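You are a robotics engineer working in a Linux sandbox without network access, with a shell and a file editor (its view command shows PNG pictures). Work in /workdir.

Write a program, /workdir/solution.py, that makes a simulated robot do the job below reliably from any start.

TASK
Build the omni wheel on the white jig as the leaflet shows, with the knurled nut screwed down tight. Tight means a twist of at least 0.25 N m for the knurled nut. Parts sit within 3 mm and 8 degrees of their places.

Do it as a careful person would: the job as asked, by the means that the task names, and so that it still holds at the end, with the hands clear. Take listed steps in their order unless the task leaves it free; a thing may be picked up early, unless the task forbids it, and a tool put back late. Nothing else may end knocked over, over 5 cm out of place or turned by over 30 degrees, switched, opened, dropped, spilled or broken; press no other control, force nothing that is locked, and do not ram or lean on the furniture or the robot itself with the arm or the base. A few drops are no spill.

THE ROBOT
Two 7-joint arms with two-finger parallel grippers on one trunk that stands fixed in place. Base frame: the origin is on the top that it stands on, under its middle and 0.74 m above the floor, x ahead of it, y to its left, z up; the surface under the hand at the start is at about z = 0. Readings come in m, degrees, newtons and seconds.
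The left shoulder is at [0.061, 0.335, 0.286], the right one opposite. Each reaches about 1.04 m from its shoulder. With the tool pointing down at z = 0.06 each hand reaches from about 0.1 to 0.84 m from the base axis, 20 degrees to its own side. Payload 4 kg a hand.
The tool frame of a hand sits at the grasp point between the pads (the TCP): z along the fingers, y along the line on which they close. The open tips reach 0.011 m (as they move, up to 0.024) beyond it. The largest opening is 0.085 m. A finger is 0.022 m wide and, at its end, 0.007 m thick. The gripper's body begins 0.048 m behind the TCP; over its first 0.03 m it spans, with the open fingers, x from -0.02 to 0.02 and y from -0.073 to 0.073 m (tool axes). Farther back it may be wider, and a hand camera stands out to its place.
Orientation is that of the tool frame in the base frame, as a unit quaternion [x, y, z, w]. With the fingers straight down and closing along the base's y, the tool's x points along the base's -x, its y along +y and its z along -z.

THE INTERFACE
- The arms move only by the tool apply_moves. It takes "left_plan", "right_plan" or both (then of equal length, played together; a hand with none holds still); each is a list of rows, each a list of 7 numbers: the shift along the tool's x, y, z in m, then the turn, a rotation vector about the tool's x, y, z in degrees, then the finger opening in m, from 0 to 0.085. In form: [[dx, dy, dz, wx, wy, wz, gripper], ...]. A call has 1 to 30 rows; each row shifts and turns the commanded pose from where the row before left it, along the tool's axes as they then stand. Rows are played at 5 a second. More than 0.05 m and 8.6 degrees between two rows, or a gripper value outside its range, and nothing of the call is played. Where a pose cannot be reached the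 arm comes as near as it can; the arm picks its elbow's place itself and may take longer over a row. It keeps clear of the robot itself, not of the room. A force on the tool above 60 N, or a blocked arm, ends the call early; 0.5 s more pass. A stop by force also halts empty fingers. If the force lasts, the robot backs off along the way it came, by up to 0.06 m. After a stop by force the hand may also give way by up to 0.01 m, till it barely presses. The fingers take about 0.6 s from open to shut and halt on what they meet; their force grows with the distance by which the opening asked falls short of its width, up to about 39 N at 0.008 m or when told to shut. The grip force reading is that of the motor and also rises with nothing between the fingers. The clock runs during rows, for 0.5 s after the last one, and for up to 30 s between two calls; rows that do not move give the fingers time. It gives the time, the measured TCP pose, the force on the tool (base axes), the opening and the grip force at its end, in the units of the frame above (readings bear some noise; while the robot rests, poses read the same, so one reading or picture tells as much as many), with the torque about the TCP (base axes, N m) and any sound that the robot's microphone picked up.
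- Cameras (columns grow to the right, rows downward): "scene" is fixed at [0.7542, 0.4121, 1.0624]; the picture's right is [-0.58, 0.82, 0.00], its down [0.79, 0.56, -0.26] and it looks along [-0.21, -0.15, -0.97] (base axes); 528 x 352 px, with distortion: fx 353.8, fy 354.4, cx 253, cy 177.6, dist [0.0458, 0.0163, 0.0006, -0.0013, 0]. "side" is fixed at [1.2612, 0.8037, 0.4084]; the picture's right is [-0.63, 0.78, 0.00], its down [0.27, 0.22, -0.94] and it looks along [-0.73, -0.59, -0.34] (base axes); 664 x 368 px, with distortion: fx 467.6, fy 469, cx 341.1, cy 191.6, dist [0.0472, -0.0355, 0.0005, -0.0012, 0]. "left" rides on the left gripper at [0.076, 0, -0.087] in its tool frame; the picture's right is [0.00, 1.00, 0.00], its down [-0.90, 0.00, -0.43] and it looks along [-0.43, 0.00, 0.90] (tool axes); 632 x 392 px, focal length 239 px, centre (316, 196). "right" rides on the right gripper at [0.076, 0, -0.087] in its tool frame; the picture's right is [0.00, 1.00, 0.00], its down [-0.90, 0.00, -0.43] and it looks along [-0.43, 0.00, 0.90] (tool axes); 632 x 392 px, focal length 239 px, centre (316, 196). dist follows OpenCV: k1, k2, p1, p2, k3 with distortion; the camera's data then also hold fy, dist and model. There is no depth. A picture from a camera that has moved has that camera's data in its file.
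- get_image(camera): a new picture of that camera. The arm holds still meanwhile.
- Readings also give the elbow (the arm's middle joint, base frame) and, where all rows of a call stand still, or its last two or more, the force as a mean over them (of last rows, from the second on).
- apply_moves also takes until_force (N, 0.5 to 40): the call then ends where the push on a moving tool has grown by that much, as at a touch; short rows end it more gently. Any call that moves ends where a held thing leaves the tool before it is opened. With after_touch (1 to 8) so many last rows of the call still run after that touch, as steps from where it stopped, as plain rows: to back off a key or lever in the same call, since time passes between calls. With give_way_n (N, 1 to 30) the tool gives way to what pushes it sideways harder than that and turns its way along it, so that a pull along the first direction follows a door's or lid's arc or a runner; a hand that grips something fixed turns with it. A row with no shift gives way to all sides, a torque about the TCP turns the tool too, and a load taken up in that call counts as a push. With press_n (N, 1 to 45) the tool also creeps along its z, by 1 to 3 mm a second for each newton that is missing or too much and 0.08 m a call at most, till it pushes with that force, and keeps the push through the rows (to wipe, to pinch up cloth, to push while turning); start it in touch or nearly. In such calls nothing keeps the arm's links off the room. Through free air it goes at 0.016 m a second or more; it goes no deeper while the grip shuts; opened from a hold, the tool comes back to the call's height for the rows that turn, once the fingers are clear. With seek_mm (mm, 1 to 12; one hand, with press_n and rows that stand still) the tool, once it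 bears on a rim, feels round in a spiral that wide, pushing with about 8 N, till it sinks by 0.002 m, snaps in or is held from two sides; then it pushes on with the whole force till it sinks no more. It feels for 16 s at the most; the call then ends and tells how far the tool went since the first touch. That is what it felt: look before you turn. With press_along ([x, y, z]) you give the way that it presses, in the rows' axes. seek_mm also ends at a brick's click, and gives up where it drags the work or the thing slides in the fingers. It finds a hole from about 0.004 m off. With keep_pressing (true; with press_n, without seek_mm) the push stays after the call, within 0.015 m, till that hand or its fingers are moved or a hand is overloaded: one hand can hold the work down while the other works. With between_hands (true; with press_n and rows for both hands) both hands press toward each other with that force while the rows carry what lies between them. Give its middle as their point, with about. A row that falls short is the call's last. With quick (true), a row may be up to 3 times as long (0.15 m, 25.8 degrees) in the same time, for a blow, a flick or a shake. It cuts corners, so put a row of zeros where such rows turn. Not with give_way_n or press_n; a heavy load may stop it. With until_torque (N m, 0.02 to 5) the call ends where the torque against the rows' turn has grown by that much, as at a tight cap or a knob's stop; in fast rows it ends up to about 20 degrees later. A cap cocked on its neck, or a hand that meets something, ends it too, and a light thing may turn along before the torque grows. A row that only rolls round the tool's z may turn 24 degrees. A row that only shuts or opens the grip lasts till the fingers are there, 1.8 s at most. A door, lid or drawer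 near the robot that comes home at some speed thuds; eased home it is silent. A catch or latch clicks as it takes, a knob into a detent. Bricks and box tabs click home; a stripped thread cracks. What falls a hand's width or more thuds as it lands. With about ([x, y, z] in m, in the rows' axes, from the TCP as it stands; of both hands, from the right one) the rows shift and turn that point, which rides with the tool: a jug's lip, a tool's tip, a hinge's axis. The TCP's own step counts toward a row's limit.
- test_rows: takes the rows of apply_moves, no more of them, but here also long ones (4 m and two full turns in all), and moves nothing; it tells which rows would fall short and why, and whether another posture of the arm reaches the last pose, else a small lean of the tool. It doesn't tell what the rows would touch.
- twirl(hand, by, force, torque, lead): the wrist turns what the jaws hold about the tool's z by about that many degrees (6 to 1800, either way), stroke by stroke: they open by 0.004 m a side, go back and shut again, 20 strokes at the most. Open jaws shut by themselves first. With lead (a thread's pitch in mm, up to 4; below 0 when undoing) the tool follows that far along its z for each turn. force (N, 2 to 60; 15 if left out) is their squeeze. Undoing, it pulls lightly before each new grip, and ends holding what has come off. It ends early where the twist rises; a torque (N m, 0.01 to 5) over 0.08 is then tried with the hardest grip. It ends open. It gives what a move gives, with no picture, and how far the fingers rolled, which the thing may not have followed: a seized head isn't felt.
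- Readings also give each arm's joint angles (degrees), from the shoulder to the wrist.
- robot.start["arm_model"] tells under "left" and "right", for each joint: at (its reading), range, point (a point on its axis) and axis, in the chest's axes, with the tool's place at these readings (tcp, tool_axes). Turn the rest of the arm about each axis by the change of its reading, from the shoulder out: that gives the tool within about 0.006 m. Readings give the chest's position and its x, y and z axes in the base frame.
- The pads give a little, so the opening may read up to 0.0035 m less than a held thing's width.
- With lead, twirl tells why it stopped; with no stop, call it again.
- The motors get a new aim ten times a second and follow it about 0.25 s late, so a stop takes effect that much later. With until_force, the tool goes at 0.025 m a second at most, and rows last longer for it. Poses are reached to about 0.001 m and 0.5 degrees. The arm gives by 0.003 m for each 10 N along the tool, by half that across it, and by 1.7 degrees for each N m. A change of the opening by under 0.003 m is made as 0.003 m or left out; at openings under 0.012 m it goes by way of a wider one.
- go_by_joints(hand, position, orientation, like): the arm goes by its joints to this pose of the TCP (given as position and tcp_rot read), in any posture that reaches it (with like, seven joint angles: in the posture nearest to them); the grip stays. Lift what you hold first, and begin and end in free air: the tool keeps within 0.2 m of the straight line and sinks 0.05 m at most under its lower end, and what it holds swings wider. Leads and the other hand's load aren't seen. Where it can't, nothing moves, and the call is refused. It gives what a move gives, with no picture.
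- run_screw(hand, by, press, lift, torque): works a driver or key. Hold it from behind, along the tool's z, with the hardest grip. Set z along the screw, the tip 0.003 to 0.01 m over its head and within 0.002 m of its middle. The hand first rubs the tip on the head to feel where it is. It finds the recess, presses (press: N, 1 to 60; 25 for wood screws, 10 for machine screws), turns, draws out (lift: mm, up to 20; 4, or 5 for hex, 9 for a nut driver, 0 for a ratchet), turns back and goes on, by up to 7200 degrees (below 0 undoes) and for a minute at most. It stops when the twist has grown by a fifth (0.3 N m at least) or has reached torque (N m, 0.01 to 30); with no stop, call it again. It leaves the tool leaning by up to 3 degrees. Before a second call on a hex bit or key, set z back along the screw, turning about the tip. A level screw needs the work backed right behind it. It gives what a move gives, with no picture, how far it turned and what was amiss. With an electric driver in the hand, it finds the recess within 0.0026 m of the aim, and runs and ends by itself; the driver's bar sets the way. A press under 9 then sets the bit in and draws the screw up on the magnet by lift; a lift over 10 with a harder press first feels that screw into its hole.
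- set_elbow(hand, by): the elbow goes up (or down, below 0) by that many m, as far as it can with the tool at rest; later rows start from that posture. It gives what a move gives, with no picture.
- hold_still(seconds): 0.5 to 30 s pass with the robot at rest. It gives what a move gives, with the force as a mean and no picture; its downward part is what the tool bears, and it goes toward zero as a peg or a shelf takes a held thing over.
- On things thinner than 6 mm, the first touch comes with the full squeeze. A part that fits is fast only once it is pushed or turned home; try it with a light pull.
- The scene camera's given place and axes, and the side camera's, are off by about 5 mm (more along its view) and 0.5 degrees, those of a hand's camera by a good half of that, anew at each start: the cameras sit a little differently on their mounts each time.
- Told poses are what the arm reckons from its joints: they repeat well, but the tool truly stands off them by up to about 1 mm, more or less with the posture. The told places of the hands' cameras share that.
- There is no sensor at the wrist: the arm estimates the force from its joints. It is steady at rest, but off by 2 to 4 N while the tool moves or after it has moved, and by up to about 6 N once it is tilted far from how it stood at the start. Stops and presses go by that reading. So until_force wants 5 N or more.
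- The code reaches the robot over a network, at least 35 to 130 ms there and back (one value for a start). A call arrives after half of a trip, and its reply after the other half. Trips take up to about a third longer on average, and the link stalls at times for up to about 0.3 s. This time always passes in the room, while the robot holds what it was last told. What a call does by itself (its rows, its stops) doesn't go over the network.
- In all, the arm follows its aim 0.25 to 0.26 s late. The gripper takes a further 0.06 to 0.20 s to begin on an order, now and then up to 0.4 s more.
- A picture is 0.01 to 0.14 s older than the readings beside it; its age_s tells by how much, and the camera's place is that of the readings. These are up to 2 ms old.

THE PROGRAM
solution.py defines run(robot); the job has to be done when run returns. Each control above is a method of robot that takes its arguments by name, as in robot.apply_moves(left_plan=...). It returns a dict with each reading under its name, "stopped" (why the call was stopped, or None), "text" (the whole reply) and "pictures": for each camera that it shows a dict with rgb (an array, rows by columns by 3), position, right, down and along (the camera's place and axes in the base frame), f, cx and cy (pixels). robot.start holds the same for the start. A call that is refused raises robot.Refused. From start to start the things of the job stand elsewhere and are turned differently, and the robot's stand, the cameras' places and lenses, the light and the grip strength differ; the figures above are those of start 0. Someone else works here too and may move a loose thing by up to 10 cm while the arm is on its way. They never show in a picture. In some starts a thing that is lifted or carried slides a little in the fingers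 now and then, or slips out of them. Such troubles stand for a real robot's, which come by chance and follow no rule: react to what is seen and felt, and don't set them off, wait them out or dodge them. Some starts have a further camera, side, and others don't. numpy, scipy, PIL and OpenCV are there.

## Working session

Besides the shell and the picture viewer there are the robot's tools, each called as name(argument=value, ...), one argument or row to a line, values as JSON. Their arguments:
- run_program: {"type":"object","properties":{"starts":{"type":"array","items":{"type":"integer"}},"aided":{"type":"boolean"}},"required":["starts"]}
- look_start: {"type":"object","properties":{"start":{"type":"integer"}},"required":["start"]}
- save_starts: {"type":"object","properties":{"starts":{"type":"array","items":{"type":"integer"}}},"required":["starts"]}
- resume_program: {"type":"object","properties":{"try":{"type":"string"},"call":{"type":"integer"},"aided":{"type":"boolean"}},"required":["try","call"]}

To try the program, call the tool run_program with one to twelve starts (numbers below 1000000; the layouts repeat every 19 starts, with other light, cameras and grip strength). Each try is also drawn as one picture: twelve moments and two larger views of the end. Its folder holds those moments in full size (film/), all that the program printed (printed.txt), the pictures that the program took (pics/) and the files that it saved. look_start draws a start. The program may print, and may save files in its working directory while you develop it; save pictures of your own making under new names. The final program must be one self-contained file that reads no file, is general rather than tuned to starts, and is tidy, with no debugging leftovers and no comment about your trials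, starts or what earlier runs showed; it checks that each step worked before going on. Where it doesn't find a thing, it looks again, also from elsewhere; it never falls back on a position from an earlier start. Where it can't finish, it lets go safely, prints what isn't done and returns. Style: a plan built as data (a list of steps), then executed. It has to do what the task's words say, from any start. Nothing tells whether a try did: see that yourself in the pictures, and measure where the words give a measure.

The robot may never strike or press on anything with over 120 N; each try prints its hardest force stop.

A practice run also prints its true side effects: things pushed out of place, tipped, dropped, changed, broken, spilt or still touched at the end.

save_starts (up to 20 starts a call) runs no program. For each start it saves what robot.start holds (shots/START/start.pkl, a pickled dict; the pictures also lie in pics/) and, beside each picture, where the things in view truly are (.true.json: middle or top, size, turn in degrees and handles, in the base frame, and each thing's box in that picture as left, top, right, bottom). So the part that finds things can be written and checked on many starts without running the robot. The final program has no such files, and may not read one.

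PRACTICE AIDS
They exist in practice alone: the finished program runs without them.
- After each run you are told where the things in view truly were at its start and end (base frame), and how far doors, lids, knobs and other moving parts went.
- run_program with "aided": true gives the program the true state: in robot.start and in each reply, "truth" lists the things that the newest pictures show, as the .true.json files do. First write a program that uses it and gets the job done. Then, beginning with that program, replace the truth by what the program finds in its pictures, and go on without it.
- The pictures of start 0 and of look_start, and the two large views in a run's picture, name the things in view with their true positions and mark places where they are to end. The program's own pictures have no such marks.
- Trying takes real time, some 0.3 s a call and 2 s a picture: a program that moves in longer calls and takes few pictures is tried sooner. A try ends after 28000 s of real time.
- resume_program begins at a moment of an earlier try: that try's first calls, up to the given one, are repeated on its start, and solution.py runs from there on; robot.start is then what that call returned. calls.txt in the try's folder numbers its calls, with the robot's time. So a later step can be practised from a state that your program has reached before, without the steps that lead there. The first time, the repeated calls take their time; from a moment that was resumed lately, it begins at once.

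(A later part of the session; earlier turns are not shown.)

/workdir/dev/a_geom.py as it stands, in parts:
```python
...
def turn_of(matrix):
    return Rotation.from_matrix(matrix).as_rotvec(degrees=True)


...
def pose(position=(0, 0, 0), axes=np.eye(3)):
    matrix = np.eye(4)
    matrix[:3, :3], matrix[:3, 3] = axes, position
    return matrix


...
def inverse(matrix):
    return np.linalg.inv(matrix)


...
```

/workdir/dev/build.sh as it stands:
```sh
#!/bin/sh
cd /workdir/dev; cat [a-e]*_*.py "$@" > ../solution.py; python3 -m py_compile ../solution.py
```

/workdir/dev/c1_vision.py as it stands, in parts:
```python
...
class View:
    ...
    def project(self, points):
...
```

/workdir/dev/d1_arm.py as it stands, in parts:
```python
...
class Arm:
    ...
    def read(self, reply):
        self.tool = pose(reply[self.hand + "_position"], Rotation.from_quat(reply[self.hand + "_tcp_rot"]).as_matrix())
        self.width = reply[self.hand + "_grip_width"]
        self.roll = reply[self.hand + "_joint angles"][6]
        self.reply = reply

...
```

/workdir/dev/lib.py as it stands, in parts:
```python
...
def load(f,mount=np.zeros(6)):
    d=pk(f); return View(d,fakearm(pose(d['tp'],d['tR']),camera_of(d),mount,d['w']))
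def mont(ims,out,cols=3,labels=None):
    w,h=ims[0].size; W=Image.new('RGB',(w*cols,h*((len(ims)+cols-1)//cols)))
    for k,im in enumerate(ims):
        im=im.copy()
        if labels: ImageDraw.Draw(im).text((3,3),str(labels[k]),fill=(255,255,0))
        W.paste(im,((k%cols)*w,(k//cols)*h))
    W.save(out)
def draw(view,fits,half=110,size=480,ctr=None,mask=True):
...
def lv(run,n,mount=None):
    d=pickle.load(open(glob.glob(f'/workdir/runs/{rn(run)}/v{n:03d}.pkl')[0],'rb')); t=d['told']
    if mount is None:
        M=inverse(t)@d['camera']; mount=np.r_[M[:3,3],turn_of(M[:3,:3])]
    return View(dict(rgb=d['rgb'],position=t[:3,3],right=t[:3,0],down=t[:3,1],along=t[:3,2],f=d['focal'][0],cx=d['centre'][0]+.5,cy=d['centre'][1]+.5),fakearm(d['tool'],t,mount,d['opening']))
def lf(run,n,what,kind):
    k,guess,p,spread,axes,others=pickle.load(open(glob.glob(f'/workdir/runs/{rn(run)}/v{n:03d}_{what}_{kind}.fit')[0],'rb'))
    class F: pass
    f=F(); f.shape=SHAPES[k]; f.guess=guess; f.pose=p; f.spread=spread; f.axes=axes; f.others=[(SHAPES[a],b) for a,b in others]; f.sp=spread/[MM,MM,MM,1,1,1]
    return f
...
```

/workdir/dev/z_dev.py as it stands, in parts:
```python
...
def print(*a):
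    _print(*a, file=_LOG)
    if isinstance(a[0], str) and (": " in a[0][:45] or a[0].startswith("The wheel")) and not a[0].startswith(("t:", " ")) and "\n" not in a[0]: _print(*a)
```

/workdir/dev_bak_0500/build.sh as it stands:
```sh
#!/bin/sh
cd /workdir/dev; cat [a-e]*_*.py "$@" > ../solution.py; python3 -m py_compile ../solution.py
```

```bash
cd /workdir; cat > /tmp/v.py <<'E'
exec(open('/workdir/dev/lib.py').read())
ims=[]
for n in (5,7):
    v=lv(28,n); f=lf(28,n,'held','roller')
    ims.append(draw(v,[],half=70,ctr=v.project(f.pose[:3,3]),mask=False))
    ims.append(draw(v,f,half=70))
    ims.append(draw(v,lf(28,n,'wide','roller'),half=70))
mont(ims,'/tmp/m.png',3)
E
python3 /tmp/v.py
```

```text
(no output)
```

View /tmp/m.png

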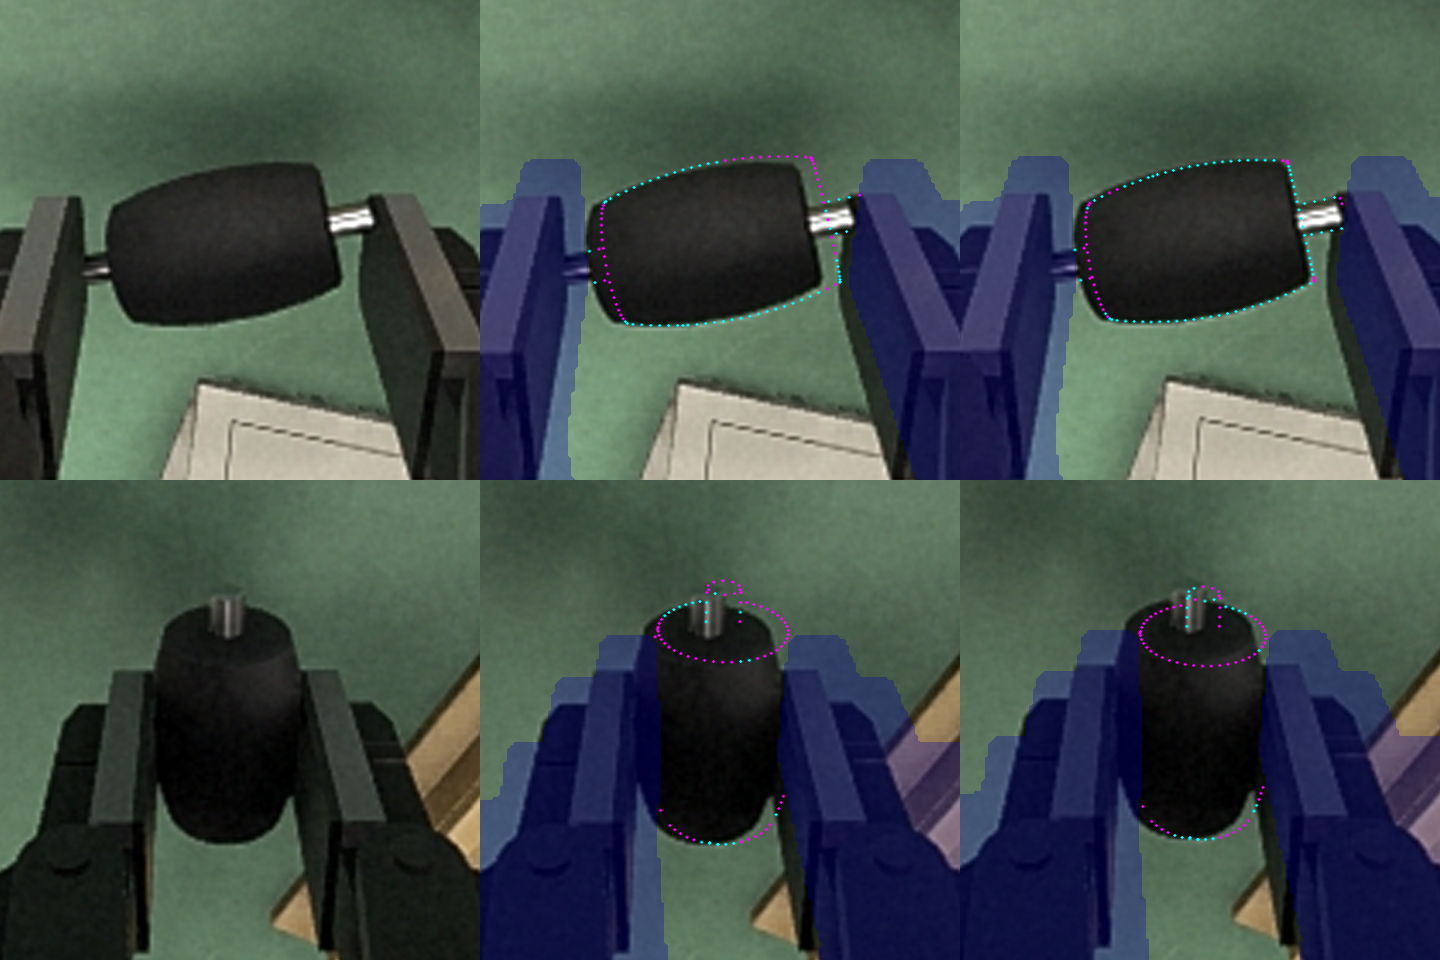

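```bash
cd /workdir; cat dev/z_probe.py; python3 - <<'E'
exec(open('/workdir/dev/lib.py').read())
d=pickle.load(open('/workdir/runs/028_start311/v007.pkl','rb')); M=inverse(d['told'])@d['camera']; print(M[:3,3]*1000, turn_of(M[:3,:3]))
E
grep -h mount runs/024_start311/log.txt
```

```text
def run(robot):
    robot.start["pictures"] = {c: robot.get_image(camera=c)["pictures"][c] for c in ("left", "right", "scene")}
    job = Job(robot); right = robot.start["left_position"][2] > 0.4
    job.arm = arm = next(a for a in job.arms if a.hand == ("right" if right else "left"))
    import re
    m = re.search(r"mount \[(.*?)\] \[(.*?)\] (\S+)", MOUNTS[right])
    arm.mount = np.array(m[1].split(), float) * [MM, MM, MM, 1, 1, 1]; p = np.array(m[2].split(), float) * MM
    room = job.room
    room.things = [Thing("jig", level(*p, float(m[3])))]
    xs = np.arange(5) * 0.0523 + (0.636 if right else 0.156)
    room.things += [Thing("roller", level(x, y * arm.side, 0.018)) for x in xs for y in (0.1748, 0.2596)]
    room.note_rails(); room.things = room.things[:1]
    hub = Thing("hub", room.jig.pose @ level(z=0.02)); hub.base = room.jig; room.things.append(hub)
    job.to_do = PLAN[8:] if right else PLAN[5:]
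    job.go_to_lookout(*HOME); arm.unwind(); job.search()
    for k in range(4):
        odd = [t for t in room.loose("roller") if abs(wrap(yaw_of(t.pose), 180)) > 30 and t.place[2] > 0.015]
        if not odd: break
        try:
            thing = odd[0]
            if not job.best_grasp(thing):
                _print("no grasp; neighbour first"); thing = min((t for t in room.loose("roller") if t is not odd[0]), key=lambda t: length(t.place - odd[0].place))
            _print(job.take(thing)); job.put_aside(); _print(job.take(thing)); job.put_aside()
        except Trouble as t:
            _print(t); job.clear_hand(); job.search()
MOUNTS = {True: 'mount [-7.07  0.7  -0.72  0.08  0.19  0.16] [ 495.   -201.77   -0.  ] 0.058387064322601906', False: 'mount [ 1.69  2.48 -3.48 -0.14 -0.26  0.22] [504.68 201.85  -0.  ] 35.95289605551053'}
[-7.07  0.7  -0.72] [0.08 0.19 0.16]
mount [-7.07  0.7  -0.72  0.08  0.19  0.16] [ 495.   -201.77   -0.  ] 0.058387064322601906
```

```bash
cd /workdir; python3 - <<'E'
exec(open('/workdir/dev/lib.py').read())
for f in ('028_start311/v007','024_start311/v020','023_start311/v020'):
    d=pickle.load(open(f'/workdir/runs/{f}.pkl','rb')); M=inverse(d['tool'])@d['told']; print(f,(M[:3,3]*1000).round(2), turn_of(M[:3,:3]).round(2))
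E
grep -h "held roller" runs/024_start311/log.txt | head
```

```text
028_start311/v007 [ 75.11  -1.35 -87.81] [-19.89 -19.96  88.4 ]
024_start311/v020 [ 78.1   1.2 -88. ] [-20.03 -19.96  88.35]
023_start311/v020 [ 78.1   1.2 -88. ] [-20.03 -19.96  88.35]
  v16 held roller [ 545.7 -201.5   73.7] yaw -179.7 d [-0.7  0.1 -0.1  0.   0.1  0.1] q 0.70 n 81
  v24 held roller [ 510.2 -153.4   71.7] yaw 72.3 d [-0.4  0.1  0.2  0.   0.1  0.1] q 0.60 n 83
  v27 held roller [ 453.5 -172.8   73.1] yaw 143.9 d [-0.7  0.1  0.   0.   0.2  0. ] q 0.72 n 83
  v35 held roller [ 453.2 -230.9   73.4] yaw 35.1 d [ 0.1 -0.  -1.1  0.  -0.4 -0.1] q 0.47 n 81
  v38 held roller [ 509.4 -250.2   72.6] yaw 106.9 d [-0.4  0.1  0.1  0.   0.1 -0.2] q 0.68 n 80
```

```bash
cd /workdir/dev; sh build.sh z_dev.py; wc -l ../solution.py; python3 -c "
print([(s,s%19) for s in range(400,420)])"
```

```text
1452 ../solution.py
[(400, 1), (401, 2), (402, 3), (403, 4), (404, 5), (405, 6), (406, 7), (407, 8), (408, 9), (409, 10), (410, 11), (411, 12), (412, 13), (413, 14), (414, 15), (415, 16), (416, 17), (417, 18), (418, 0), (419, 1)]
```

run_program(
  starts=[400,401,402,403,404,405,406,407,408,409,410,412],
)

```text
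start 400: the program ran to its end; ended at 685 s after 402 calls; force stops 0; side effects: none; picture: runs/030_start400/film.png
truly, at the start (base frame, m): hub plate middle [0.683, 0.291, 0.031], turned 94.0 degrees; middle plate middle [0.653, 0.121, 0.013], turned 14.0 degrees; cover plate middle [0.862, 0.319, 0.004], turned -27.0 degrees; thrust washer middle [0.789, 0.14, 0.004], turned -34.0 degrees; wheel roller middle [0.365, 0.259, 0.018], turned 180.0 degrees; wheel roller middle [0.312, 0.259, 0.018], turned 180.0 degrees; wheel roller middle [0.261, 0.259, 0.018], turned 180.0 degrees; wheel roller middle [0.208, 0.259, 0.018], turned 180.0 degrees; wheel roller middle [0.156, 0.259, 0.018], turned 180.0 degrees; wheel roller middle [0.365, 0.175, 0.018], turned 180.0 degrees; wheel roller middle [0.312, 0.175, 0.018], turned 180.0 degrees; wheel roller middle [0.261, 0.175, 0.018], turned 180.0 degrees; wheel roller middle [0.208, 0.175, 0.018], turned 180.0 degrees; wheel roller middle [0.156, 0.175, 0.018], turned 180.0 degrees; knurled nut middle [0.912, 0.09, 0.007], turned -108.0 degrees; leaflet middle [0.617, -0.158, 0.133], turned -167.0 degrees
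truly, at the end (base frame, m): hub plate middle [0.505, 0.2, 0.051], turned 108.0 degrees; middle plate middle [0.505, 0.202, 0.044], turned 36.0 degrees; cover plate middle [0.506, 0.201, 0.06], turned -36.0 degrees; thrust washer middle [0.505, 0.201, 0.068], turned -29.0 degrees; wheel roller middle [0.489, 0.249, 0.028], turned -72.0 degrees; wheel roller middle [0.489, 0.154, 0.028], turned -108.0 degrees; wheel roller middle [0.52, 0.249, 0.053], turned -108.0 degrees; wheel roller middle [0.464, 0.172, 0.053], turned 36.0 degrees; wheel roller middle [0.555, 0.202, 0.053], turned 180.0 degrees; wheel roller middle [0.546, 0.231, 0.028], turned -144.0 degrees; wheel roller middle [0.454, 0.202, 0.028], turned -180.0 degrees; wheel roller middle [0.546, 0.172, 0.028], turned 144.0 degrees; wheel roller middle [0.464, 0.231, 0.053], turned -36.0 degrees; wheel roller middle [0.52, 0.154, 0.053], turned -72.0 degrees; knurled nut middle [0.505, 0.202, 0.079], turned 23.0 degrees; leaflet middle [0.617, -0.158, 0.133], turned -167.0 degrees
The wheel is built and its nut is tight.

start 401: the program ran to its end; ended at 726 s after 403 calls; force stops 0; side effects: none; picture: runs/030_start401/film.png
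truly, at the start (base frame, m): hub plate middle [0.646, 0.263, 0.031], turned -103.0 degrees; middle plate middle [0.521, 0.053, 0.013], turned -45.0 degrees; cover plate middle [0.964, 0.194, 0.004], turned -64.0 degrees; thrust washer middle [0.757, 0.035, 0.004], turned -76.0 degrees; wheel roller middle [0.365, 0.259, 0.018], turned 180.0 degrees; wheel roller middle [0.312, 0.259, 0.018], turned 180.0 degrees; wheel roller middle [0.261, 0.259, 0.018], turned 180.0 degrees; wheel roller middle [0.208, 0.259, 0.018], turned 180.0 degrees; wheel roller middle [0.156, 0.259, 0.018], turned 180.0 degrees; wheel roller middle [0.365, 0.175, 0.018], turned 180.0 degrees; wheel roller middle [0.312, 0.175, 0.018], turned 180.0 degrees; wheel roller middle [0.261, 0.175, 0.018], turned 180.0 degrees; wheel roller middle [0.208, 0.175, 0.018], turned 180.0 degrees; wheel roller middle [0.156, 0.175, 0.018], turned 180.0 degrees; knurled nut middle [0.904, 0.069, 0.007], turned 93.0 degrees; leaflet middle [0.478, -0.182, 0.133], turned -172.0 degrees
truly, at the end (base frame, m): hub plate middle [0.505, 0.204, 0.051], turned -108.0 degrees; middle plate middle [0.505, 0.202, 0.044], turned -37.0 degrees; cover plate middle [0.506, 0.201, 0.06], turned -36.0 degrees; thrust washer middle [0.505, 0.202, 0.068], turned -70.0 degrees; wheel roller middle [0.489, 0.25, 0.028], turned -72.0 degrees; wheel roller middle [0.489, 0.154, 0.028], turned -108.0 degrees; wheel roller middle [0.521, 0.249, 0.053], turned -109.0 degrees; wheel roller middle [0.464, 0.173, 0.053], turned 35.0 degrees; wheel roller middle [0.555, 0.201, 0.053], turned 179.0 degrees; wheel roller middle [0.546, 0.231, 0.028], turned -144.0 degrees; wheel roller middle [0.455, 0.202, 0.028], turned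 180.0 degrees; wheel roller middle [0.545, 0.172, 0.028], turned 144.0 degrees; wheel roller middle [0.465, 0.232, 0.053], turned -37.0 degrees; wheel roller middle [0.52, 0.154, 0.053], turned -73.0 degrees; knurled nut middle [0.505, 0.202, 0.079], turned -160.0 degrees; leaflet middle [0.478, -0.182, 0.133], turned -172.0 degrees
The wheel is built and its nut is tight.

start 402: the program ran to its end; ended at 695 s after 402 calls; force stops 0; side effects: none; picture: runs/030_start402/film.png
truly, at the start (base frame, m): hub plate middle [0.237, -0.143, 0.031], turned 112.0 degrees; middle plate middle [0.488, -0.077, 0.013], turned -155.0 degrees; cover plate middle [0.252, -0.309, 0.004], turned -82.0 degrees; thrust washer middle [0.461, -0.293, 0.004], turned 56.0 degrees; wheel roller middle [0.636, -0.259, 0.018], turned 0.0 degrees; wheel roller middle [0.689, -0.259, 0.018], turned 0.0 degrees; wheel roller middle [0.74, -0.259, 0.018], turned 0.0 degrees; wheel roller middle [0.793, -0.259, 0.018], turned 0.0 degrees; wheel roller middle [0.845, -0.259, 0.018], turned 0.0 degrees; wheel roller middle [0.636, -0.175, 0.018], turned 0.0 degrees; wheel roller middle [0.689, -0.175, 0.018], turned 0.0 degrees; wheel roller middle [0.74, -0.175, 0.018], turned 0.0 degrees; wheel roller middle [0.793, -0.175, 0.018], turned 0.0 degrees; wheel roller middle [0.845, -0.175, 0.018], turned 0.0 degrees; knurled nut middle [0.077, -0.169, 0.007], turned -2.0 degrees; leaflet middle [0.514, 0.158, 0.133], turned -1.0 degrees
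truly, at the end (base frame, m): hub plate middle [0.497, -0.203, 0.051], turned 143.0 degrees; middle plate middle [0.496, -0.202, 0.044], turned -145.0 degrees; cover plate middle [0.496, -0.204, 0.06], turned -73.0 degrees; thrust washer middle [0.495, -0.203, 0.068], turned 56.0 degrees; wheel roller middle [0.511, -0.154, 0.028], turned -109.0 degrees; wheel roller middle [0.455, -0.231, 0.028], turned -145.0 degrees; wheel roller middle [0.537, -0.173, 0.053], turned 35.0 degrees; wheel roller middle [0.445, -0.202, 0.053], turned -1.0 degrees; wheel roller middle [0.536, -0.232, 0.053], turned 143.0 degrees; wheel roller middle [0.546, -0.202, 0.028], turned -1.0 degrees; wheel roller middle [0.455, -0.172, 0.028], turned 143.0 degrees; wheel roller middle [0.51, -0.25, 0.028], turned 107.0 degrees; wheel roller middle [0.481, -0.154, 0.053], turned -73.0 degrees; wheel roller middle [0.479, -0.25, 0.053], turned -109.0 degrees; knurled nut middle [0.495, -0.202, 0.079], turned 83.0 degrees; leaflet middle [0.514, 0.158, 0.133], turned -1.0 degrees
The wheel is built and its nut is tight.

start 403: the program ran to its end; ended at 655 s after 371 calls; force stops 0; side effects: none; picture: runs/030_start403/film.png
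truly, at the start (base frame, m): hub plate middle [0.503, 0.341, 0.031], turned 59.0 degrees; middle plate middle [0.725, 0.113, 0.013], turned 28.0 degrees; cover plate middle [0.915, 0.222, 0.004], turned -118.0 degrees; thrust washer middle [0.576, 0.137, 0.004], turned 31.0 degrees; wheel roller middle [0.365, 0.259, 0.018], turned 180.0 degrees; wheel roller middle [0.312, 0.259, 0.018], turned 180.0 degrees; wheel roller middle [0.261, 0.259, 0.018], turned 180.0 degrees; wheel roller middle [0.208, 0.259, 0.018], turned 180.0 degrees; wheel roller middle [0.156, 0.259, 0.018], turned 180.0 degrees; wheel roller middle [0.365, 0.175, 0.018], turned 180.0 degrees; wheel roller middle [0.312, 0.175, 0.018], turned 180.0 degrees; wheel roller middle [0.261, 0.175, 0.018], turned 180.0 degrees; wheel roller middle [0.208, 0.175, 0.018], turned 180.0 degrees; wheel roller middle [0.156, 0.175, 0.018], turned 180.0 degrees; knurled nut middle [0.649, 0.298, 0.007], turned 40.0 degrees; leaflet middle [0.547, -0.131, 0.133], turned -170.0 degrees
truly, at the end (base frame, m): hub plate middle [0.503, 0.201, 0.051], turned 34.0 degrees; middle plate middle [0.505, 0.202, 0.044], turned 34.0 degrees; cover plate middle [0.504, 0.2, 0.06], turned -111.0 degrees; thrust washer middle [0.506, 0.202, 0.068], turned 35.0 degrees; wheel roller middle [0.491, 0.25, 0.028], turned -74.0 degrees; wheel roller middle [0.488, 0.154, 0.028], turned -110.0 degrees; wheel roller middle [0.523, 0.249, 0.053], turned -110.0 degrees; wheel roller middle [0.464, 0.174, 0.053], turned 34.0 degrees; wheel roller middle [0.555, 0.2, 0.053], turned 178.0 degrees; wheel roller middle [0.547, 0.23, 0.028], turned -146.0 degrees; wheel roller middle [0.455, 0.204, 0.028], turned 178.0 degrees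; wheel roller middle [0.545, 0.171, 0.028], turned 142.0 degrees; wheel roller middle [0.466, 0.233, 0.053], turned -38.0 degrees; wheel roller middle [0.519, 0.153, 0.053], turned -74.0 degrees; knurled nut middle [0.505, 0.202, 0.079], turned 170.0 degrees; leaflet middle [0.547, -0.131, 0.133], turned -170.0 degrees
The wheel is built and its nut is tight.

start 404: the program ran to its end; ended at 736 s after 428 calls; force stops 0; side effects: none; picture: runs/030_start404/film.png
truly, at the start (base frame, m): hub plate middle [0.635, 0.216, 0.031], turned 6.0 degrees; middle plate middle [0.842, 0.153, 0.013], turned -12.0 degrees; cover plate middle [0.783, 0.32, 0.004], turned 86.0 degrees; thrust washer middle [0.538, 0.072, 0.004], turned -147.0 degrees; wheel roller middle [0.365, 0.259, 0.018], turned 180.0 degrees; wheel roller middle [0.312, 0.259, 0.018], turned 180.0 degrees; wheel roller middle [0.261, 0.259, 0.018], turned 180.0 degrees; wheel roller middle [0.208, 0.259, 0.018], turned 180.0 degrees; wheel roller middle [0.156, 0.259, 0.018], turned 180.0 degrees; wheel roller middle [0.365, 0.175, 0.018], turned 180.0 degrees; wheel roller middle [0.312, 0.175, 0.018], turned 180.0 degrees; wheel roller middle [0.261, 0.175, 0.018], turned 180.0 degrees; wheel roller middle [0.208, 0.175, 0.018], turned 180.0 degrees; wheel roller middle [0.156, 0.175, 0.018], turned 180.0 degrees; knurled nut middle [0.979, 0.093, 0.007], turned -172.0 degrees; leaflet middle [0.549, -0.173, 0.133], turned 175.0 degrees
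truly, at the end (base frame, m): hub plate middle [0.504, 0.203, 0.051], turned -35.0 degrees; middle plate middle [0.505, 0.202, 0.044], turned -35.0 degrees; cover plate middle [0.505, 0.204, 0.06], turned 109.0 degrees; thrust washer middle [0.505, 0.201, 0.068], turned -141.0 degrees; wheel roller middle [0.489, 0.25, 0.028], turned -71.0 degrees; wheel roller middle [0.491, 0.154, 0.028], turned -107.0 degrees; wheel roller middle [0.52, 0.25, 0.053], turned -107.0 degrees; wheel roller middle [0.465, 0.172, 0.053], turned 37.0 degrees; wheel roller middle [0.555, 0.203, 0.053], turned -179.0 degrees; wheel roller middle [0.545, 0.232, 0.028], turned -143.0 degrees; wheel roller middle [0.454, 0.201, 0.028], turned -179.0 degrees; wheel roller middle [0.547, 0.173, 0.028], turned 145.0 degrees; wheel roller middle [0.464, 0.231, 0.053], turned -34.0 degrees; wheel roller middle [0.522, 0.155, 0.053], turned -71.0 degrees; knurled nut middle [0.505, 0.202, 0.079], turned -41.0 degrees; leaflet middle [0.549, -0.173, 0.133], turned 175.0 degrees
hub plate on the jig: the hub isn't where it was
The wheel is built and its nut is tight.

start 405: the program ran to its end; ended at 701 s after 404 calls; force stops 0; side effects: none; picture: runs/030_start405/film.png
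truly, at the start (base frame, m): hub plate middle [0.491, 0.319, 0.031], turned -151.0 degrees; middle plate middle [0.471, 0.088, 0.013], turned 166.0 degrees; cover plate middle [0.72, 0.247, 0.004], turned -148.0 degrees; thrust washer middle [0.872, 0.148, 0.004], turned 16.0 degrees; wheel roller middle [0.364, 0.259, 0.018], turned 180.0 degrees; wheel roller middle [0.312, 0.259, 0.018], turned 180.0 degrees; wheel roller middle [0.26, 0.259, 0.018], turned 180.0 degrees; wheel roller middle [0.208, 0.259, 0.018], turned -180.0 degrees; wheel roller middle [0.156, 0.259, 0.018], turned -180.0 degrees; wheel roller middle [0.364, 0.175, 0.018], turned 180.0 degrees; wheel roller middle [0.312, 0.175, 0.018], turned 180.0 degrees; wheel roller middle [0.26, 0.175, 0.018], turned 180.0 degrees; wheel roller middle [0.208, 0.175, 0.018], turned -180.0 degrees; wheel roller middle [0.156, 0.175, 0.018], turned -180.0 degrees; knurled nut middle [0.954, 0.076, 0.007], turned -49.0 degrees; leaflet middle [0.557, -0.175, 0.133], turned -178.0 degrees
truly, at the end (base frame, m): hub plate middle [0.507, 0.202, 0.051], turned 179.0 degrees; middle plate middle [0.505, 0.202, 0.044], turned 179.0 degrees; cover plate middle [0.503, 0.202, 0.06], turned 180.0 degrees; thrust washer middle [0.505, 0.202, 0.068], turned 20.0 degrees; wheel roller middle [0.49, 0.25, 0.028], turned -73.0 degrees; wheel roller middle [0.489, 0.154, 0.028], turned -109.0 degrees; wheel roller middle [0.521, 0.25, 0.053], turned -109.0 degrees; wheel roller middle [0.464, 0.173, 0.053], turned 35.0 degrees; wheel roller middle [0.555, 0.201, 0.053], turned 179.0 degrees; wheel roller middle [0.546, 0.231, 0.028], turned -144.0 degrees; wheel roller middle [0.455, 0.202, 0.028], turned 179.0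 degrees; wheel roller middle [0.545, 0.172, 0.028], turned 143.0 degrees; wheel roller middle [0.465, 0.232, 0.053], turned -37.0 degrees; wheel roller middle [0.52, 0.154, 0.053], turned -72.0 degrees; knurled nut middle [0.505, 0.202, 0.079], turned 56.0 degrees; leaflet middle [0.557, -0.175, 0.133], turned -178.0 degrees
The wheel is built and its nut is tight.

start 406: the program ran to its end; ended at 698 s after 402 calls; force stops 0; side effects: none; picture: runs/030_start406/film.png
truly, at the start (base frame, m): hub plate middle [0.413, -0.312, 0.031], turned -61.0 degrees; middle plate middle [0.416, -0.117, 0.013], turned 86.0 degrees; cover plate middle [0.006, -0.162, 0.004], turned -140.0 degrees; thrust washer middle [0.215, -0.333, 0.004], turned -114.0 degrees; wheel roller middle [0.636, -0.259, 0.018], turned 0.0 degrees; wheel roller middle [0.689, -0.259, 0.018], turned 0.0 degrees; wheel roller middle [0.74, -0.259, 0.018], turned 0.0 degrees; wheel roller middle [0.793, -0.259, 0.018], turned 0.0 degrees; wheel roller middle [0.845, -0.259, 0.018], turned 0.0 degrees; wheel roller middle [0.636, -0.175, 0.018], turned 0.0 degrees; wheel roller middle [0.689, -0.175, 0.018], turned 0.0 degrees; wheel roller middle [0.74, -0.175, 0.018], turned 0.0 degrees; wheel roller middle [0.793, -0.175, 0.018], turned 0.0 degrees; wheel roller middle [0.845, -0.175, 0.018], turned 0.0 degrees; knurled nut middle [0.16, -0.074, 0.007], turned -54.0 degrees; leaflet middle [0.463, 0.094, 0.133], turned -2.0 degrees
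truly, at the end (base frame, m): hub plate middle [0.495, -0.2, 0.051], turned -71.0 degrees; middle plate middle [0.495, -0.202, 0.044], turned 73.0 degrees; cover plate middle [0.493, -0.201, 0.06], turned 145.0 degrees; thrust washer middle [0.495, -0.202, 0.068], turned -113.0 degrees; wheel roller middle [0.51, -0.153, 0.028], turned -107.0 degrees; wheel roller middle [0.455, -0.232, 0.028], turned -143.0 degrees; wheel roller middle [0.535, -0.172, 0.053], turned 37.0 degrees; wheel roller middle [0.445, -0.203, 0.053], turned 1.0 degrees; wheel roller middle [0.536, -0.231, 0.053], turned 145.0 degrees; wheel roller middle [0.545, -0.201, 0.028], turned 1.0 degrees; wheel roller middle [0.454, -0.173, 0.028], turned 144.0 degrees; wheel roller middle [0.511, -0.25, 0.028], turned 109.0 degrees; wheel roller middle [0.479, -0.154, 0.053], turned -71.0 degrees; wheel roller middle [0.48, -0.25, 0.053], turned -107.0 degrees; knurled nut middle [0.495, -0.202, 0.079], turned 72.0 degrees; leaflet middle [0.463, 0.094, 0.133], turned -2.0 degrees
The wheel is built and its nut is tight.

start 407: the program ran to its end; ended at 724 s after 420 calls; force stops 0; side effects: none; picture: runs/030_start407/film.png
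truly, at the start (base frame, m): hub plate middle [0.666, 0.258, 0.031], turned 35.0 degrees; middle plate middle [0.538, 0.073, 0.013], turned 142.0 degrees; cover plate middle [0.913, 0.211, 0.004], turned -101.0 degrees; thrust washer middle [0.818, 0.07, 0.004], turned 13.0 degrees; wheel roller middle [0.365, 0.259, 0.018], turned 180.0 degrees; wheel roller middle [0.312, 0.259, 0.018], turned 180.0 degrees; wheel roller middle [0.261, 0.259, 0.018], turned 180.0 degrees; wheel roller middle [0.208, 0.259, 0.018], turned 180.0 degrees; wheel roller middle [0.156, 0.259, 0.018], turned 180.0 degrees; wheel roller middle [0.365, 0.175, 0.018], turned 180.0 degrees; wheel roller middle [0.312, 0.175, 0.018], turned 180.0 degrees; wheel roller middle [0.261, 0.175, 0.018], turned 180.0 degrees; wheel roller middle [0.208, 0.175, 0.018], turned 180.0 degrees; wheel roller middle [0.156, 0.175, 0.018], turned 180.0 degrees; knurled nut middle [0.721, 0.081, 0.007], turned -114.0 degrees; leaflet middle [0.58, -0.179, 0.133], turned -168.0 degrees
truly, at the end (base frame, m): hub plate middle [0.504, 0.201, 0.051], turned 34.0 degrees; middle plate middle [0.505, 0.202, 0.044], turned 179.0 degrees; cover plate middle [0.504, 0.2, 0.06], turned -109.0 degrees; thrust washer middle [0.505, 0.202, 0.068], turned 17.0 degrees; wheel roller middle [0.491, 0.25, 0.028], turned -74.0 degrees; wheel roller middle [0.488, 0.155, 0.028], turned -110.0 degrees; wheel roller middle [0.522, 0.249, 0.053], turned -109.0 degrees; wheel roller middle [0.464, 0.173, 0.053], turned 35.0 degrees; wheel roller middle [0.555, 0.201, 0.053], turned 179.0 degrees; wheel roller middle [0.547, 0.23, 0.028], turned -145.0 degrees; wheel roller middle [0.454, 0.203, 0.028], turned 178.0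 degrees; wheel roller middle [0.545, 0.171, 0.028], turned 142.0 degrees; wheel roller middle [0.465, 0.232, 0.053], turned -37.0 degrees; wheel roller middle [0.52, 0.153, 0.053], turned -73.0 degrees; knurled nut middle [0.505, 0.202, 0.079], turned 15.0 degrees; leaflet middle [0.58, -0.179, 0.133], turned -168.0 degrees
The wheel is built and its nut is tight.

start 408: the program ran to its end; ended at 969 s after 444 calls; force stops 0; side effects: none; picture: runs/030_start408/film.png
truly, at the start (base frame, m): hub plate middle [0.552, 0.298, 0.031], turned 125.0 degrees; middle plate middle [0.554, 0.104, 0.013], turned 144.0 degrees; cover plate middle [0.881, 0.071, 0.004], turned -172.0 degrees; thrust washer middle [0.715, 0.081, 0.004], turned -119.0 degrees; wheel roller middle [0.365, 0.259, 0.018], turned 180.0 degrees; wheel roller middle [0.312, 0.259, 0.018], turned 180.0 degrees; wheel roller middle [0.261, 0.259, 0.018], turned 180.0 degrees; wheel roller middle [0.208, 0.259, 0.018], turned 180.0 degrees; wheel roller middle [0.156, 0.259, 0.018], turned 180.0 degrees; wheel roller middle [0.365, 0.175, 0.018], turned 180.0 degrees; wheel roller middle [0.312, 0.175, 0.018], turned 180.0 degrees; wheel roller middle [0.261, 0.175, 0.018], turned 180.0 degrees; wheel roller middle [0.208, 0.175, 0.018], turned 180.0 degrees; wheel roller middle [0.156, 0.175, 0.018], turned 180.0 degrees; knurled nut middle [0.975, 0.208, 0.007], turned 95.0 degrees; leaflet middle [0.525, -0.152, 0.133], turned -171.0 degrees
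truly, at the end (base frame, m): hub plate middle [0.506, 0.2, 0.051], turned 107.0 degrees; middle plate middle [0.505, 0.202, 0.044], turned 179.0 degrees; cover plate middle [0.503, 0.202, 0.06], turned 179.0 degrees; thrust washer middle [0.506, 0.202, 0.068], turned -110.0 degrees; wheel roller middle [0.49, 0.25, 0.028], turned -72.0 degrees; wheel roller middle [0.489, 0.155, 0.028], turned -109.0 degrees; wheel roller middle [0.522, 0.249, 0.053], turned -109.0 degrees; wheel roller middle [0.464, 0.173, 0.053], turned 35.0 degrees; wheel roller middle [0.555, 0.201, 0.053], turned 179.0 degrees; wheel roller middle [0.547, 0.231, 0.028], turned -145.0 degrees; wheel roller middle [0.455, 0.203, 0.028], turned 179.0 degrees; wheel roller middle [0.545, 0.172, 0.028], turned 143.0 degrees; wheel roller middle [0.465, 0.232, 0.053], turned -37.0 degrees; wheel roller middle [0.52, 0.154, 0.053], turned -73.0 degrees; knurled nut middle [0.505, 0.202, 0.079], turned -151.0 degrees; leaflet middle [0.525, -0.152, 0.133], turned -171.0 degrees
The wheel is built and its nut is tight.

start 409: the program ran to its end; ended at 731 s after 417 calls; force stops 0; side effects: none; picture: runs/030_start409/film.png
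truly, at the start (base frame, m): hub plate middle [0.648, 0.272, 0.031], turned -3.0 degrees; middle plate middle [0.53, 0.048, 0.013], turned -137.0 degrees; cover plate middle [0.952, 0.303, 0.004], turned -20.0 degrees; thrust washer middle [0.807, 0.0, 0.004], turned 164.0 degrees; wheel roller middle [0.364, 0.259, 0.018], turned 180.0 degrees; wheel roller middle [0.312, 0.259, 0.018], turned 180.0 degrees; wheel roller middle [0.26, 0.259, 0.018], turned 180.0 degrees; wheel roller middle [0.208, 0.259, 0.018], turned -180.0 degrees; wheel roller middle [0.156, 0.259, 0.018], turned -180.0 degrees; wheel roller middle [0.364, 0.175, 0.018], turned 180.0 degrees; wheel roller middle [0.312, 0.175, 0.018], turned 180.0 degrees; wheel roller middle [0.26, 0.175, 0.018], turned 180.0 degrees; wheel roller middle [0.208, 0.175, 0.018], turned -180.0 degrees; wheel roller middle [0.156, 0.175, 0.018], turned -180.0 degrees; knurled nut middle [0.852, 0.168, 0.007], turned 85.0 degrees; leaflet middle [0.441, -0.175, 0.133], turned 173.0 degrees
truly, at the end (base frame, m): hub plate middle [0.503, 0.203, 0.051], turned -36.0 degrees; middle plate middle [0.505, 0.202, 0.044], turned -108.0 degrees; cover plate middle [0.506, 0.201, 0.06], turned -36.0 degrees; thrust washer middle [0.505, 0.202, 0.068], turned 169.0 degrees; wheel roller middle [0.49, 0.25, 0.028], turned -72.0 degrees; wheel roller middle [0.489, 0.154, 0.028], turned -108.0 degrees; wheel roller middle [0.521, 0.25, 0.053], turned -108.0 degrees; wheel roller middle [0.464, 0.173, 0.053], turned 35.0 degrees; wheel roller middle [0.555, 0.202, 0.053], turned 180.0 degrees; wheel roller middle [0.546, 0.232, 0.028], turned -144.0 degrees; wheel roller middle [0.455, 0.202, 0.028], turned -180.0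 degrees; wheel roller middle [0.545, 0.172, 0.028], turned 144.0 degrees; wheel roller middle [0.464, 0.232, 0.053], turned -36.0 degrees; wheel roller middle [0.52, 0.154, 0.053], turned -72.0 degrees; knurled nut middle [0.505, 0.202, 0.079], turned -168.0 degrees; leaflet middle [0.441, -0.175, 0.133], turned 173.0 degrees
hub plate on the jig: the hub isn't where it was
The wheel is built and its nut is tight.

start 410: the program ran to its end; ended at 694 s after 404 calls; force stops 0; side effects: none; picture: runs/030_start410/film.png
truly, at the start (base frame, m): hub plate middle [0.625, 0.295, 0.031], turned 40.0 degrees; middle plate middle [0.725, 0.096, 0.013], turned 173.0 degrees; cover plate middle [0.85, 0.252, 0.004], turned -96.0 degrees; thrust washer middle [0.979, 0.174, 0.004], turned -42.0 degrees; wheel roller middle [0.365, 0.259, 0.018], turned 180.0 degrees; wheel roller middle [0.312, 0.259, 0.018], turned 180.0 degrees; wheel roller middle [0.261, 0.259, 0.018], turned 180.0 degrees; wheel roller middle [0.208, 0.259, 0.018], turned 180.0 degrees; wheel roller middle [0.156, 0.259, 0.018], turned 180.0 degrees; wheel roller middle [0.365, 0.175, 0.018], turned 180.0 degrees; wheel roller middle [0.312, 0.175, 0.018], turned 180.0 degrees; wheel roller middle [0.261, 0.175, 0.018], turned 180.0 degrees; wheel roller middle [0.208, 0.175, 0.018], turned 180.0 degrees; wheel roller middle [0.156, 0.175, 0.018], turned 180.0 degrees; knurled nut middle [0.974, 0.335, 0.007], turned -178.0 degrees; leaflet middle [0.472, -0.179, 0.133], turned -176.0 degrees
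truly, at the end (base frame, m): hub plate middle [0.504, 0.201, 0.051], turned 37.0 degrees; middle plate middle [0.505, 0.202, 0.044], turned -179.0 degrees; cover plate middle [0.504, 0.2, 0.06], turned -107.0 degrees; thrust washer middle [0.505, 0.202, 0.068], turned -35.0 degrees; wheel roller middle [0.488, 0.25, 0.028], turned -71.0 degrees; wheel roller middle [0.491, 0.154, 0.028], turned -106.0 degrees; wheel roller middle [0.52, 0.25, 0.053], turned -107.0 degrees; wheel roller middle [0.465, 0.172, 0.053], turned 37.0 degrees; wheel roller middle [0.555, 0.202, 0.053], turned -179.0 degrees; wheel roller middle [0.545, 0.233, 0.028], turned -142.0 degrees; wheel roller middle [0.455, 0.201, 0.028], turned -178.0 degrees; wheel roller middle [0.546, 0.173, 0.028], turned 145.0 degrees; wheel roller middle [0.464, 0.231, 0.053], turned -35.0 degrees; wheel roller middle [0.521, 0.154, 0.053], turned -71.0 degrees; knurled nut middle [0.505, 0.202, 0.079], turned -48.0 degrees; leaflet middle [0.472, -0.179, 0.133], turned -176.0 degrees
The wheel is built and its nut is tight.

start 412: the program ran to its end; ended at 4861 s after 1274 calls; force stops 0; side effects: none; picture: runs/030_start412/film.png
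truly, at the start (base frame, m): hub plate middle [0.559, 0.294, 0.031], turned -67.0 degrees; middle plate middle [0.752, 0.318, 0.013], turned 147.0 degrees; cover plate middle [0.95, 0.169, 0.004], turned -29.0 degrees; thrust washer middle [0.542, 0.12, 0.004], turned 124.0 degrees; wheel roller middle [0.365, 0.259, 0.018], turned 180.0 degrees; wheel roller middle [0.312, 0.259, 0.018], turned 180.0 degrees; wheel roller middle [0.261, 0.259, 0.018], turned 180.0 degrees; wheel roller middle [0.208, 0.259, 0.018], turned 180.0 degrees; wheel roller middle [0.156, 0.259, 0.018], turned 180.0 degrees; wheel roller middle [0.365, 0.175, 0.018], turned 180.0 degrees; wheel roller middle [0.312, 0.175, 0.018], turned 180.0 degrees; wheel roller middle [0.261, 0.175, 0.018], turned 180.0 degrees; wheel roller middle [0.208, 0.175, 0.018], turned 180.0 degrees; wheel roller middle [0.156, 0.175, 0.018], turned 180.0 degrees; knurled nut middle [0.788, -0.059, 0.007], turned 102.0 degrees; leaflet middle [0.494, -0.047, 0.133], turned -173.0 degrees
truly, at the end (base frame, m): hub plate middle [0.504, 0.203, 0.051], turned -38.0 degrees; middle plate middle [0.505, 0.202, 0.044], turned 178.0 degrees; cover plate middle [0.506, 0.201, 0.06], turned -38.0 degrees; thrust washer middle [0.505, 0.202, 0.068], turned -8.0 degrees; wheel roller middle [0.491, 0.25, 0.028], turned -74.0 degrees; wheel roller middle [0.488, 0.155, 0.028], turned -110.0 degrees; wheel roller middle [0.522, 0.249, 0.053], turned -110.0 degrees; wheel roller middle [0.463, 0.174, 0.053], turned 34.0 degrees; wheel roller middle [0.555, 0.2, 0.053], turned 178.0 degrees; wheel roller middle [0.547, 0.23, 0.028], turned -146.0 degrees; wheel roller middle [0.455, 0.204, 0.028], turned 178.0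 degrees; wheel roller middle [0.544, 0.171, 0.028], turned 142.0 degrees; wheel roller middle [0.466, 0.233, 0.053], turned -38.0 degrees; wheel roller middle [0.519, 0.154, 0.053], turned -74.0 degrees; knurled nut middle [0.505, 0.202, 0.079], turned -165.0 degrees; leaflet middle [0.493, -0.047, 0.133], turned -173.0 degrees
nut started on the stud: the part slipped out of the fingers
nut started on the stud: the part slipped out of the fingers
nut screwed down tight: the nut doesn't get tight
nut screwed down tight: the nut doesn't get tight
nut screwed down tight: the nut doesn't get tight
nut screwed down tight: the nut doesn't get tight
nut screwed down tight: the nut doesn't get tight
nut screwed down tight: the nut doesn't get tight
nut screwed down tight: the nut doesn't get tight
nut screwed down tight: the nut doesn't get tight
Not done: nut screwed down tight.
```

```bash
cd /workdir; grep -n "STEP nut started" runs/030_start412/log.txt; sed -n '/STEP nut started/,$p' runs/030_start412/log.txt | cut -c1-260 | grep -v "down 0" | head -90
```

```text
256:STEP nut started on the stud 444.1
STEP nut started on the stud 444.1
  v58 measure nut [788.7 -59.3   0. ] yaw 0.0 d [ 2.3 -0.8  0.   0.   0.   0. ] q 0.56 n 146
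    gripped nut (36, 1) err [-0.4 -0.7 -0.1] F [0.2, -0.2, -0.4] w 0.0381 g 26.4 t 456.5 [ 12  80 -25  29  -8  55  66]
    stopped in row 3 (left hand): the held thing left the tool; the commanded pose is now the measured one [0.8052 0.0323 0.0702] 0.0 462.3
nut started on the stud: the part slipped out of the fingers
  snap v59
leaflet 0.8360233306884766 [ 0.493 -0.046  0.   ] -172.0
     id [('washer', 0.56), ('nut', 0.61)]
survey [] [('nut', 795, -33, 0, 0)]
  v63 measure nut [796.8 -33.5   0. ] yaw 0.0 d [ 1.9 -0.9  0.   0.   0.   0. ] q 0.56 n 146
    gripped nut (27, 1) err [-0.3 -0.1  0. ] F [0.7, 0.8, -2.0] w 0.0375 g 26.3 t 493.5 [ 16  74 -13  34  -7  52  45]
    stopped in row 3 (left hand): the held thing left the tool; the commanded pose is now the measured one [ 0.793  -0.027   0.0699] 0.0 495.9
nut started on the stud: the part slipped out of the fingers
  snap v64
leaflet 0.8365098237991333 [ 0.493 -0.046  0.   ] -172.0
     id [('washer', 0.47), ('nut', 0.61)]
survey [] [('nut', 829, -9, 0, 0)]
  v68 measure nut [834.1 -12.2  -0.2] yaw 0.0 d [ 5.1 -3.5 -0.2  0.   0.   0. ] q 0.67 n 142
    gripped nut (30, 1) err [-0.4  0.   0.3] F [0.4, 1.2, -2.5] w 0.0373 g 27.1 t 527.9 [ 11  76 -31  36  21  44  21]
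  v69 held nut [699.8 115.5  34.8] yaw 4.9 d [-2.   0.4  3.7  0.1 -1.   0.3] q 0.67 n 120
  v69 wide nut [699.5 115.7  33.4] yaw 5.1 d [-2.9  0.4  4.7  0.  -2.3  0. ] q 0.70 n 118
    lower 7  err [-0.2  0.6 -0.2] F [1.0, 0.5, -2.5] w 0.0373 g 26.8 t 536.8 
    lower 3  err [-0.   0.5  0. ] F [0.8, -0.5, -2.9] w 0.0373 g 26.5 t 537.8 
    lower 0  err [-0.5 -0.4 -0.5] F [1.5, 0.8, -3.2] w 0.0373 g 26.9 t 538.8 
    let go nut  err [ 0.5 -0.   0.6] F [0.8, 1.4, -2.4] w 0.0473 g 0.0 t 540.1 [ -3  55 -25  90  22  11  11]
  v70 measure nut [700.3 113.9  -0.1] yaw 5.2 d [ 0.2 -1.1 -0.1  0.   0.   0. ] q 0.40 n 139
    gripped nut (0, 0) err [-0.1 -0.   0.4] F [0.5, 0.3, -0.8] w 0.0375 g 27.4 t 551.5 [ 18  66  -1  46   1  68 -54]
  v71 held nut [475.7 182.8  94. ] yaw 4.8 d [ 0.4  0.   2.1  0.  -2.  -0. ] q 0.39 n 104
  v71 wide nut [476.1 183.3  96.4] yaw 4.3 d [-0.8 -0.1 -0.1  0.  12.5  0. ] q 0.37 n 93
  v71 measure hub [505.3 201.9  19.2] yaw 34.8 d [ 0.1 -0.3 -0.  -0.  -0.   0.2] q 0.44 n 134
   nut touches at [  0.76873734   0.06984602 -10.81261244]
    twirl 360 0.45 [None, 584.2, 360.0, 3, [0.0, 0.0, -1.1]]
  v72 measure nut [504.7 202.5  79.9] yaw 34.7 d [-0.3  0.8 -0.3 -0.   0.  -0. ] q 0.26 n 130
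      rejected
  v73 measure nut [505.1 202.2  79.9] yaw 34.8 d [-0.1  0.3 -0.4 -0.  -0.1 -0. ] q 0.41 n 135
   seat miss [-0.08  0.27 -0.37]
STEP nut screwed down tight 591.7
  v74 measure nut [504.9 201.6  79.3] yaw 0.0 d [-0.2 -0.5 -0.6  0.   0.   0. ] q 0.40 n 133
    twirl 720 0.45 [None, 651.4, 720.0, 5, [-0.1, 0.5, -2.4]]
  v75 measure nut [504.1 200.7  72.7] yaw 0.0 d [-0.8 -0.9 -3.1  0.   0.   0. ] q 0.47 n 133
    twirl 651 0.45 [None, 709.5, 650.0, 5, [0.0, -0.2, -0.6]]
  v76 measure nut [503.8 201.   70.3] yaw 0.0 d [-0.3  0.3 -1.   0.   0.   0. ] q 0.48 n 130
    twirl 360 0.45 [None, 752.7, 360.0, 4, [0.5, -0.2, -0.7]]
  v77 measure nut [504.  200.   70.3] yaw 0.0 d [ 0.2 -1.   0.   0.   0.   0. ] q 0.46 n 130
    twirl 360 0.45 [None, 793.3, 360.0, 4, [0.1, 0.7, -0.6]]
  v78 measure nut [505.  199.6  70.8] yaw 0.0 d [ 1.  -0.5  0.5  0.   0.   0. ] q 0.45 n 130
    twirl 360 0.45 [None, 834.0, 360.0, 4, [0.5, 0.6, -0.6]]
  v79 measure nut [504.4 199.9  71. ] yaw 0.0 d [-0.6  0.3  0.2  0.   0.   0. ] q 0.46 n 130
    twirl 360 0.45 [None, 874.4, 360.0, 4, [0.8, -0.1, -1.6]]
  v80 measure nut [504.6 201.1  71. ] yaw 0.0 d [ 0.1  1.2 -0.1  0.   0.   0. ] q 0.46 n 129
    twirl 360 0.45 [None, 915.0, 360.0, 4, [0.6, 1.2, -0.9]]
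  v81 measure nut [504.5 201.1  70.1] yaw 0.0 d [-0.1 -0.  -0.8  0.   0.   0. ] q 0.44 n 130
    twirl 360 0.45 [None, 955.9, 360.0, 4, [0.6, 0.3, -0.5]]
  v82 measure nut [504.9 201.3  69.6] yaw 0.0 d [ 0.4  0.3 -0.5  0.   0.   0. ] q 0.44 n 130
    twirl 360 0.45 [None, 996.5, 360.0, 4, [1.3, 1.1, -1.6]]
  v83 measure nut [504.5 201.7  69.2] yaw 0.0 d [-0.4  0.4 -0.5  0.   0.   0. ] q 0.49 n 129
    twirl 360 0.3 [None, 1037.0, 360.0, 4, [0.4, -0.6, -1.6]]
  v84 measure nut [504.4 201.4  69.2] yaw 0.0 d [-0.1 -0.3  0.1  0.   0.   0. ] q 0.43 n 129
    twirl 360 0.3 [None, 1077.7, 360.0, 4, [0.0, 1.2, -0.8]]
  v85 measure nut [504.5 201.4  68.8] yaw 0.0 d [ 0.1 -0.  -0.5  0.   0.   0. ] q 0.50 n 128
    twirl 360 0.3 [None, 1118.3, 360.0, 4, [1.0, 0.1, -1.1]]
  v86 measure nut [504.5 200.7  69.7] yaw 0.0 d [-0.  -0.7  1.   0.   0.   0. ] q 0.45 n 130
    twirl 360 0.3 [None, 1158.9, 360.0, 4, [1.1, 0.1, -0.5]]
nut screwed down tight: the nut doesn't get tight
  snap v87
  v88 measure nut [504.8 202.2  68.3] yaw 0.0 d [ 0.3  1.5 -1.4  0.   0.   0. ] q 0.53 n 126
    twirl 360 0.45 [None, 1199.3, 360.0, 3, [1.2, -0.5, -1.4]]
  v89 measure nut [505.1 201.3  67.2] yaw 0.0 d [ 0.3 -0.9 -1.1  0.   0.   0. ] q 0.55 n 127
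    twirl 360 0.45 [None, 1239.8, 360.0, 4, [0.7, 0.0, -1.0]]
  v90 measure nut [505.  201.9  67.7] yaw 0.0 d [-0.   0.6  0.5  0.   0.   0. ] q 0.53 n 125
    twirl 360 0.45 [None, 1280.4, 360.0, 4, [0.8, 0.2, -2.3]]
  v91 measure nut [505.  202.   67.3] yaw 0.0 d [-0.   0.1 -0.5  0.   0.   0. ] q 0.54 n 127
    twirl 360 0.45 [None, 1321.1, 360.0, 4, [0.3, -0.4, -0.7]]
  v92 measure nut [504.5 201.8  67.2] yaw 0.0 d [-0.5 -0.2 -0.   0.   0.   0. ] q 0.53 n 124
    twirl 360 0.45 [None, 1361.4, 360.0, 4, [0.6, 1.0, -0.7]]
  v93 measure nut [505.1 202.4  67.8] yaw 0.0 d [0.6 0.6 0.5 0.  0.  0. ] q 0.54 n 126
    twirl 360 0.45 [None, 1401.9, 360.0, 4, [0.9, 0.5, -1.5]]
  v94 measure nut [504.8 202.2  67.5] yaw 0.0 d [-0.3 -0.1 -0.3  0.   0.   0. ] q 0.56 n 127
    twirl 360 0.45 [None, 1442.5, 360.0, 4, [1.1, -0.2, 0.0]]
  v95 measure nut [504.7 202.1  67.2] yaw 0.0 d [-0.2 -0.1 -0.3  0.   0.   0. ] q 0.56 n 124
    twirl 360 0.45 [None, 1483.0, 360.0, 4, [0.8, 0.9, -1.9]]
  v96 measure nut [504.6 202.3  67.8] yaw 0.0 d [-0.1  0.2  0.7  0.   0.   0. ] q 0.53 n 128
    twirl 360 0.45 [None, 1523.4, 360.0, 4, [1.3, -0.8, -0.3]]
  v97 measure nut [505.  202.2  67.7] yaw 0.0 d [ 0.5 -0.  -0.2  0.   0.   0. ] q 0.57 n 127
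    twirl 360 0.3 [None, 1564.3, 360.0, 4, [1.4, 0.5, -1.4]]
  v98 measure nut [505.6 202.   66.9] yaw 0.0 d [ 0.6 -0.2 -0.8  0.   0.   0. ] q 0.57 n 128
    twirl 360 0.3 [None, 1604.7, 360.0, 4, [0.0, -0.6, -1.0]]
  v99 measure nut [505.3 202.4  67.6] yaw 0.0 d [-0.4  0.5  0.8  0.   0.   0. ] q 0.54 n 128
    twirl 360 0.3 [None, 1644.8, 360.0, 4, [1.7, 0.6, -1.5]]
  v100 measure nut [505.3 202.5  67.5] yaw 0.0 d [ 0.1  0.1 -0.2  0.   0.   0. ] q 0.56 n 126
```

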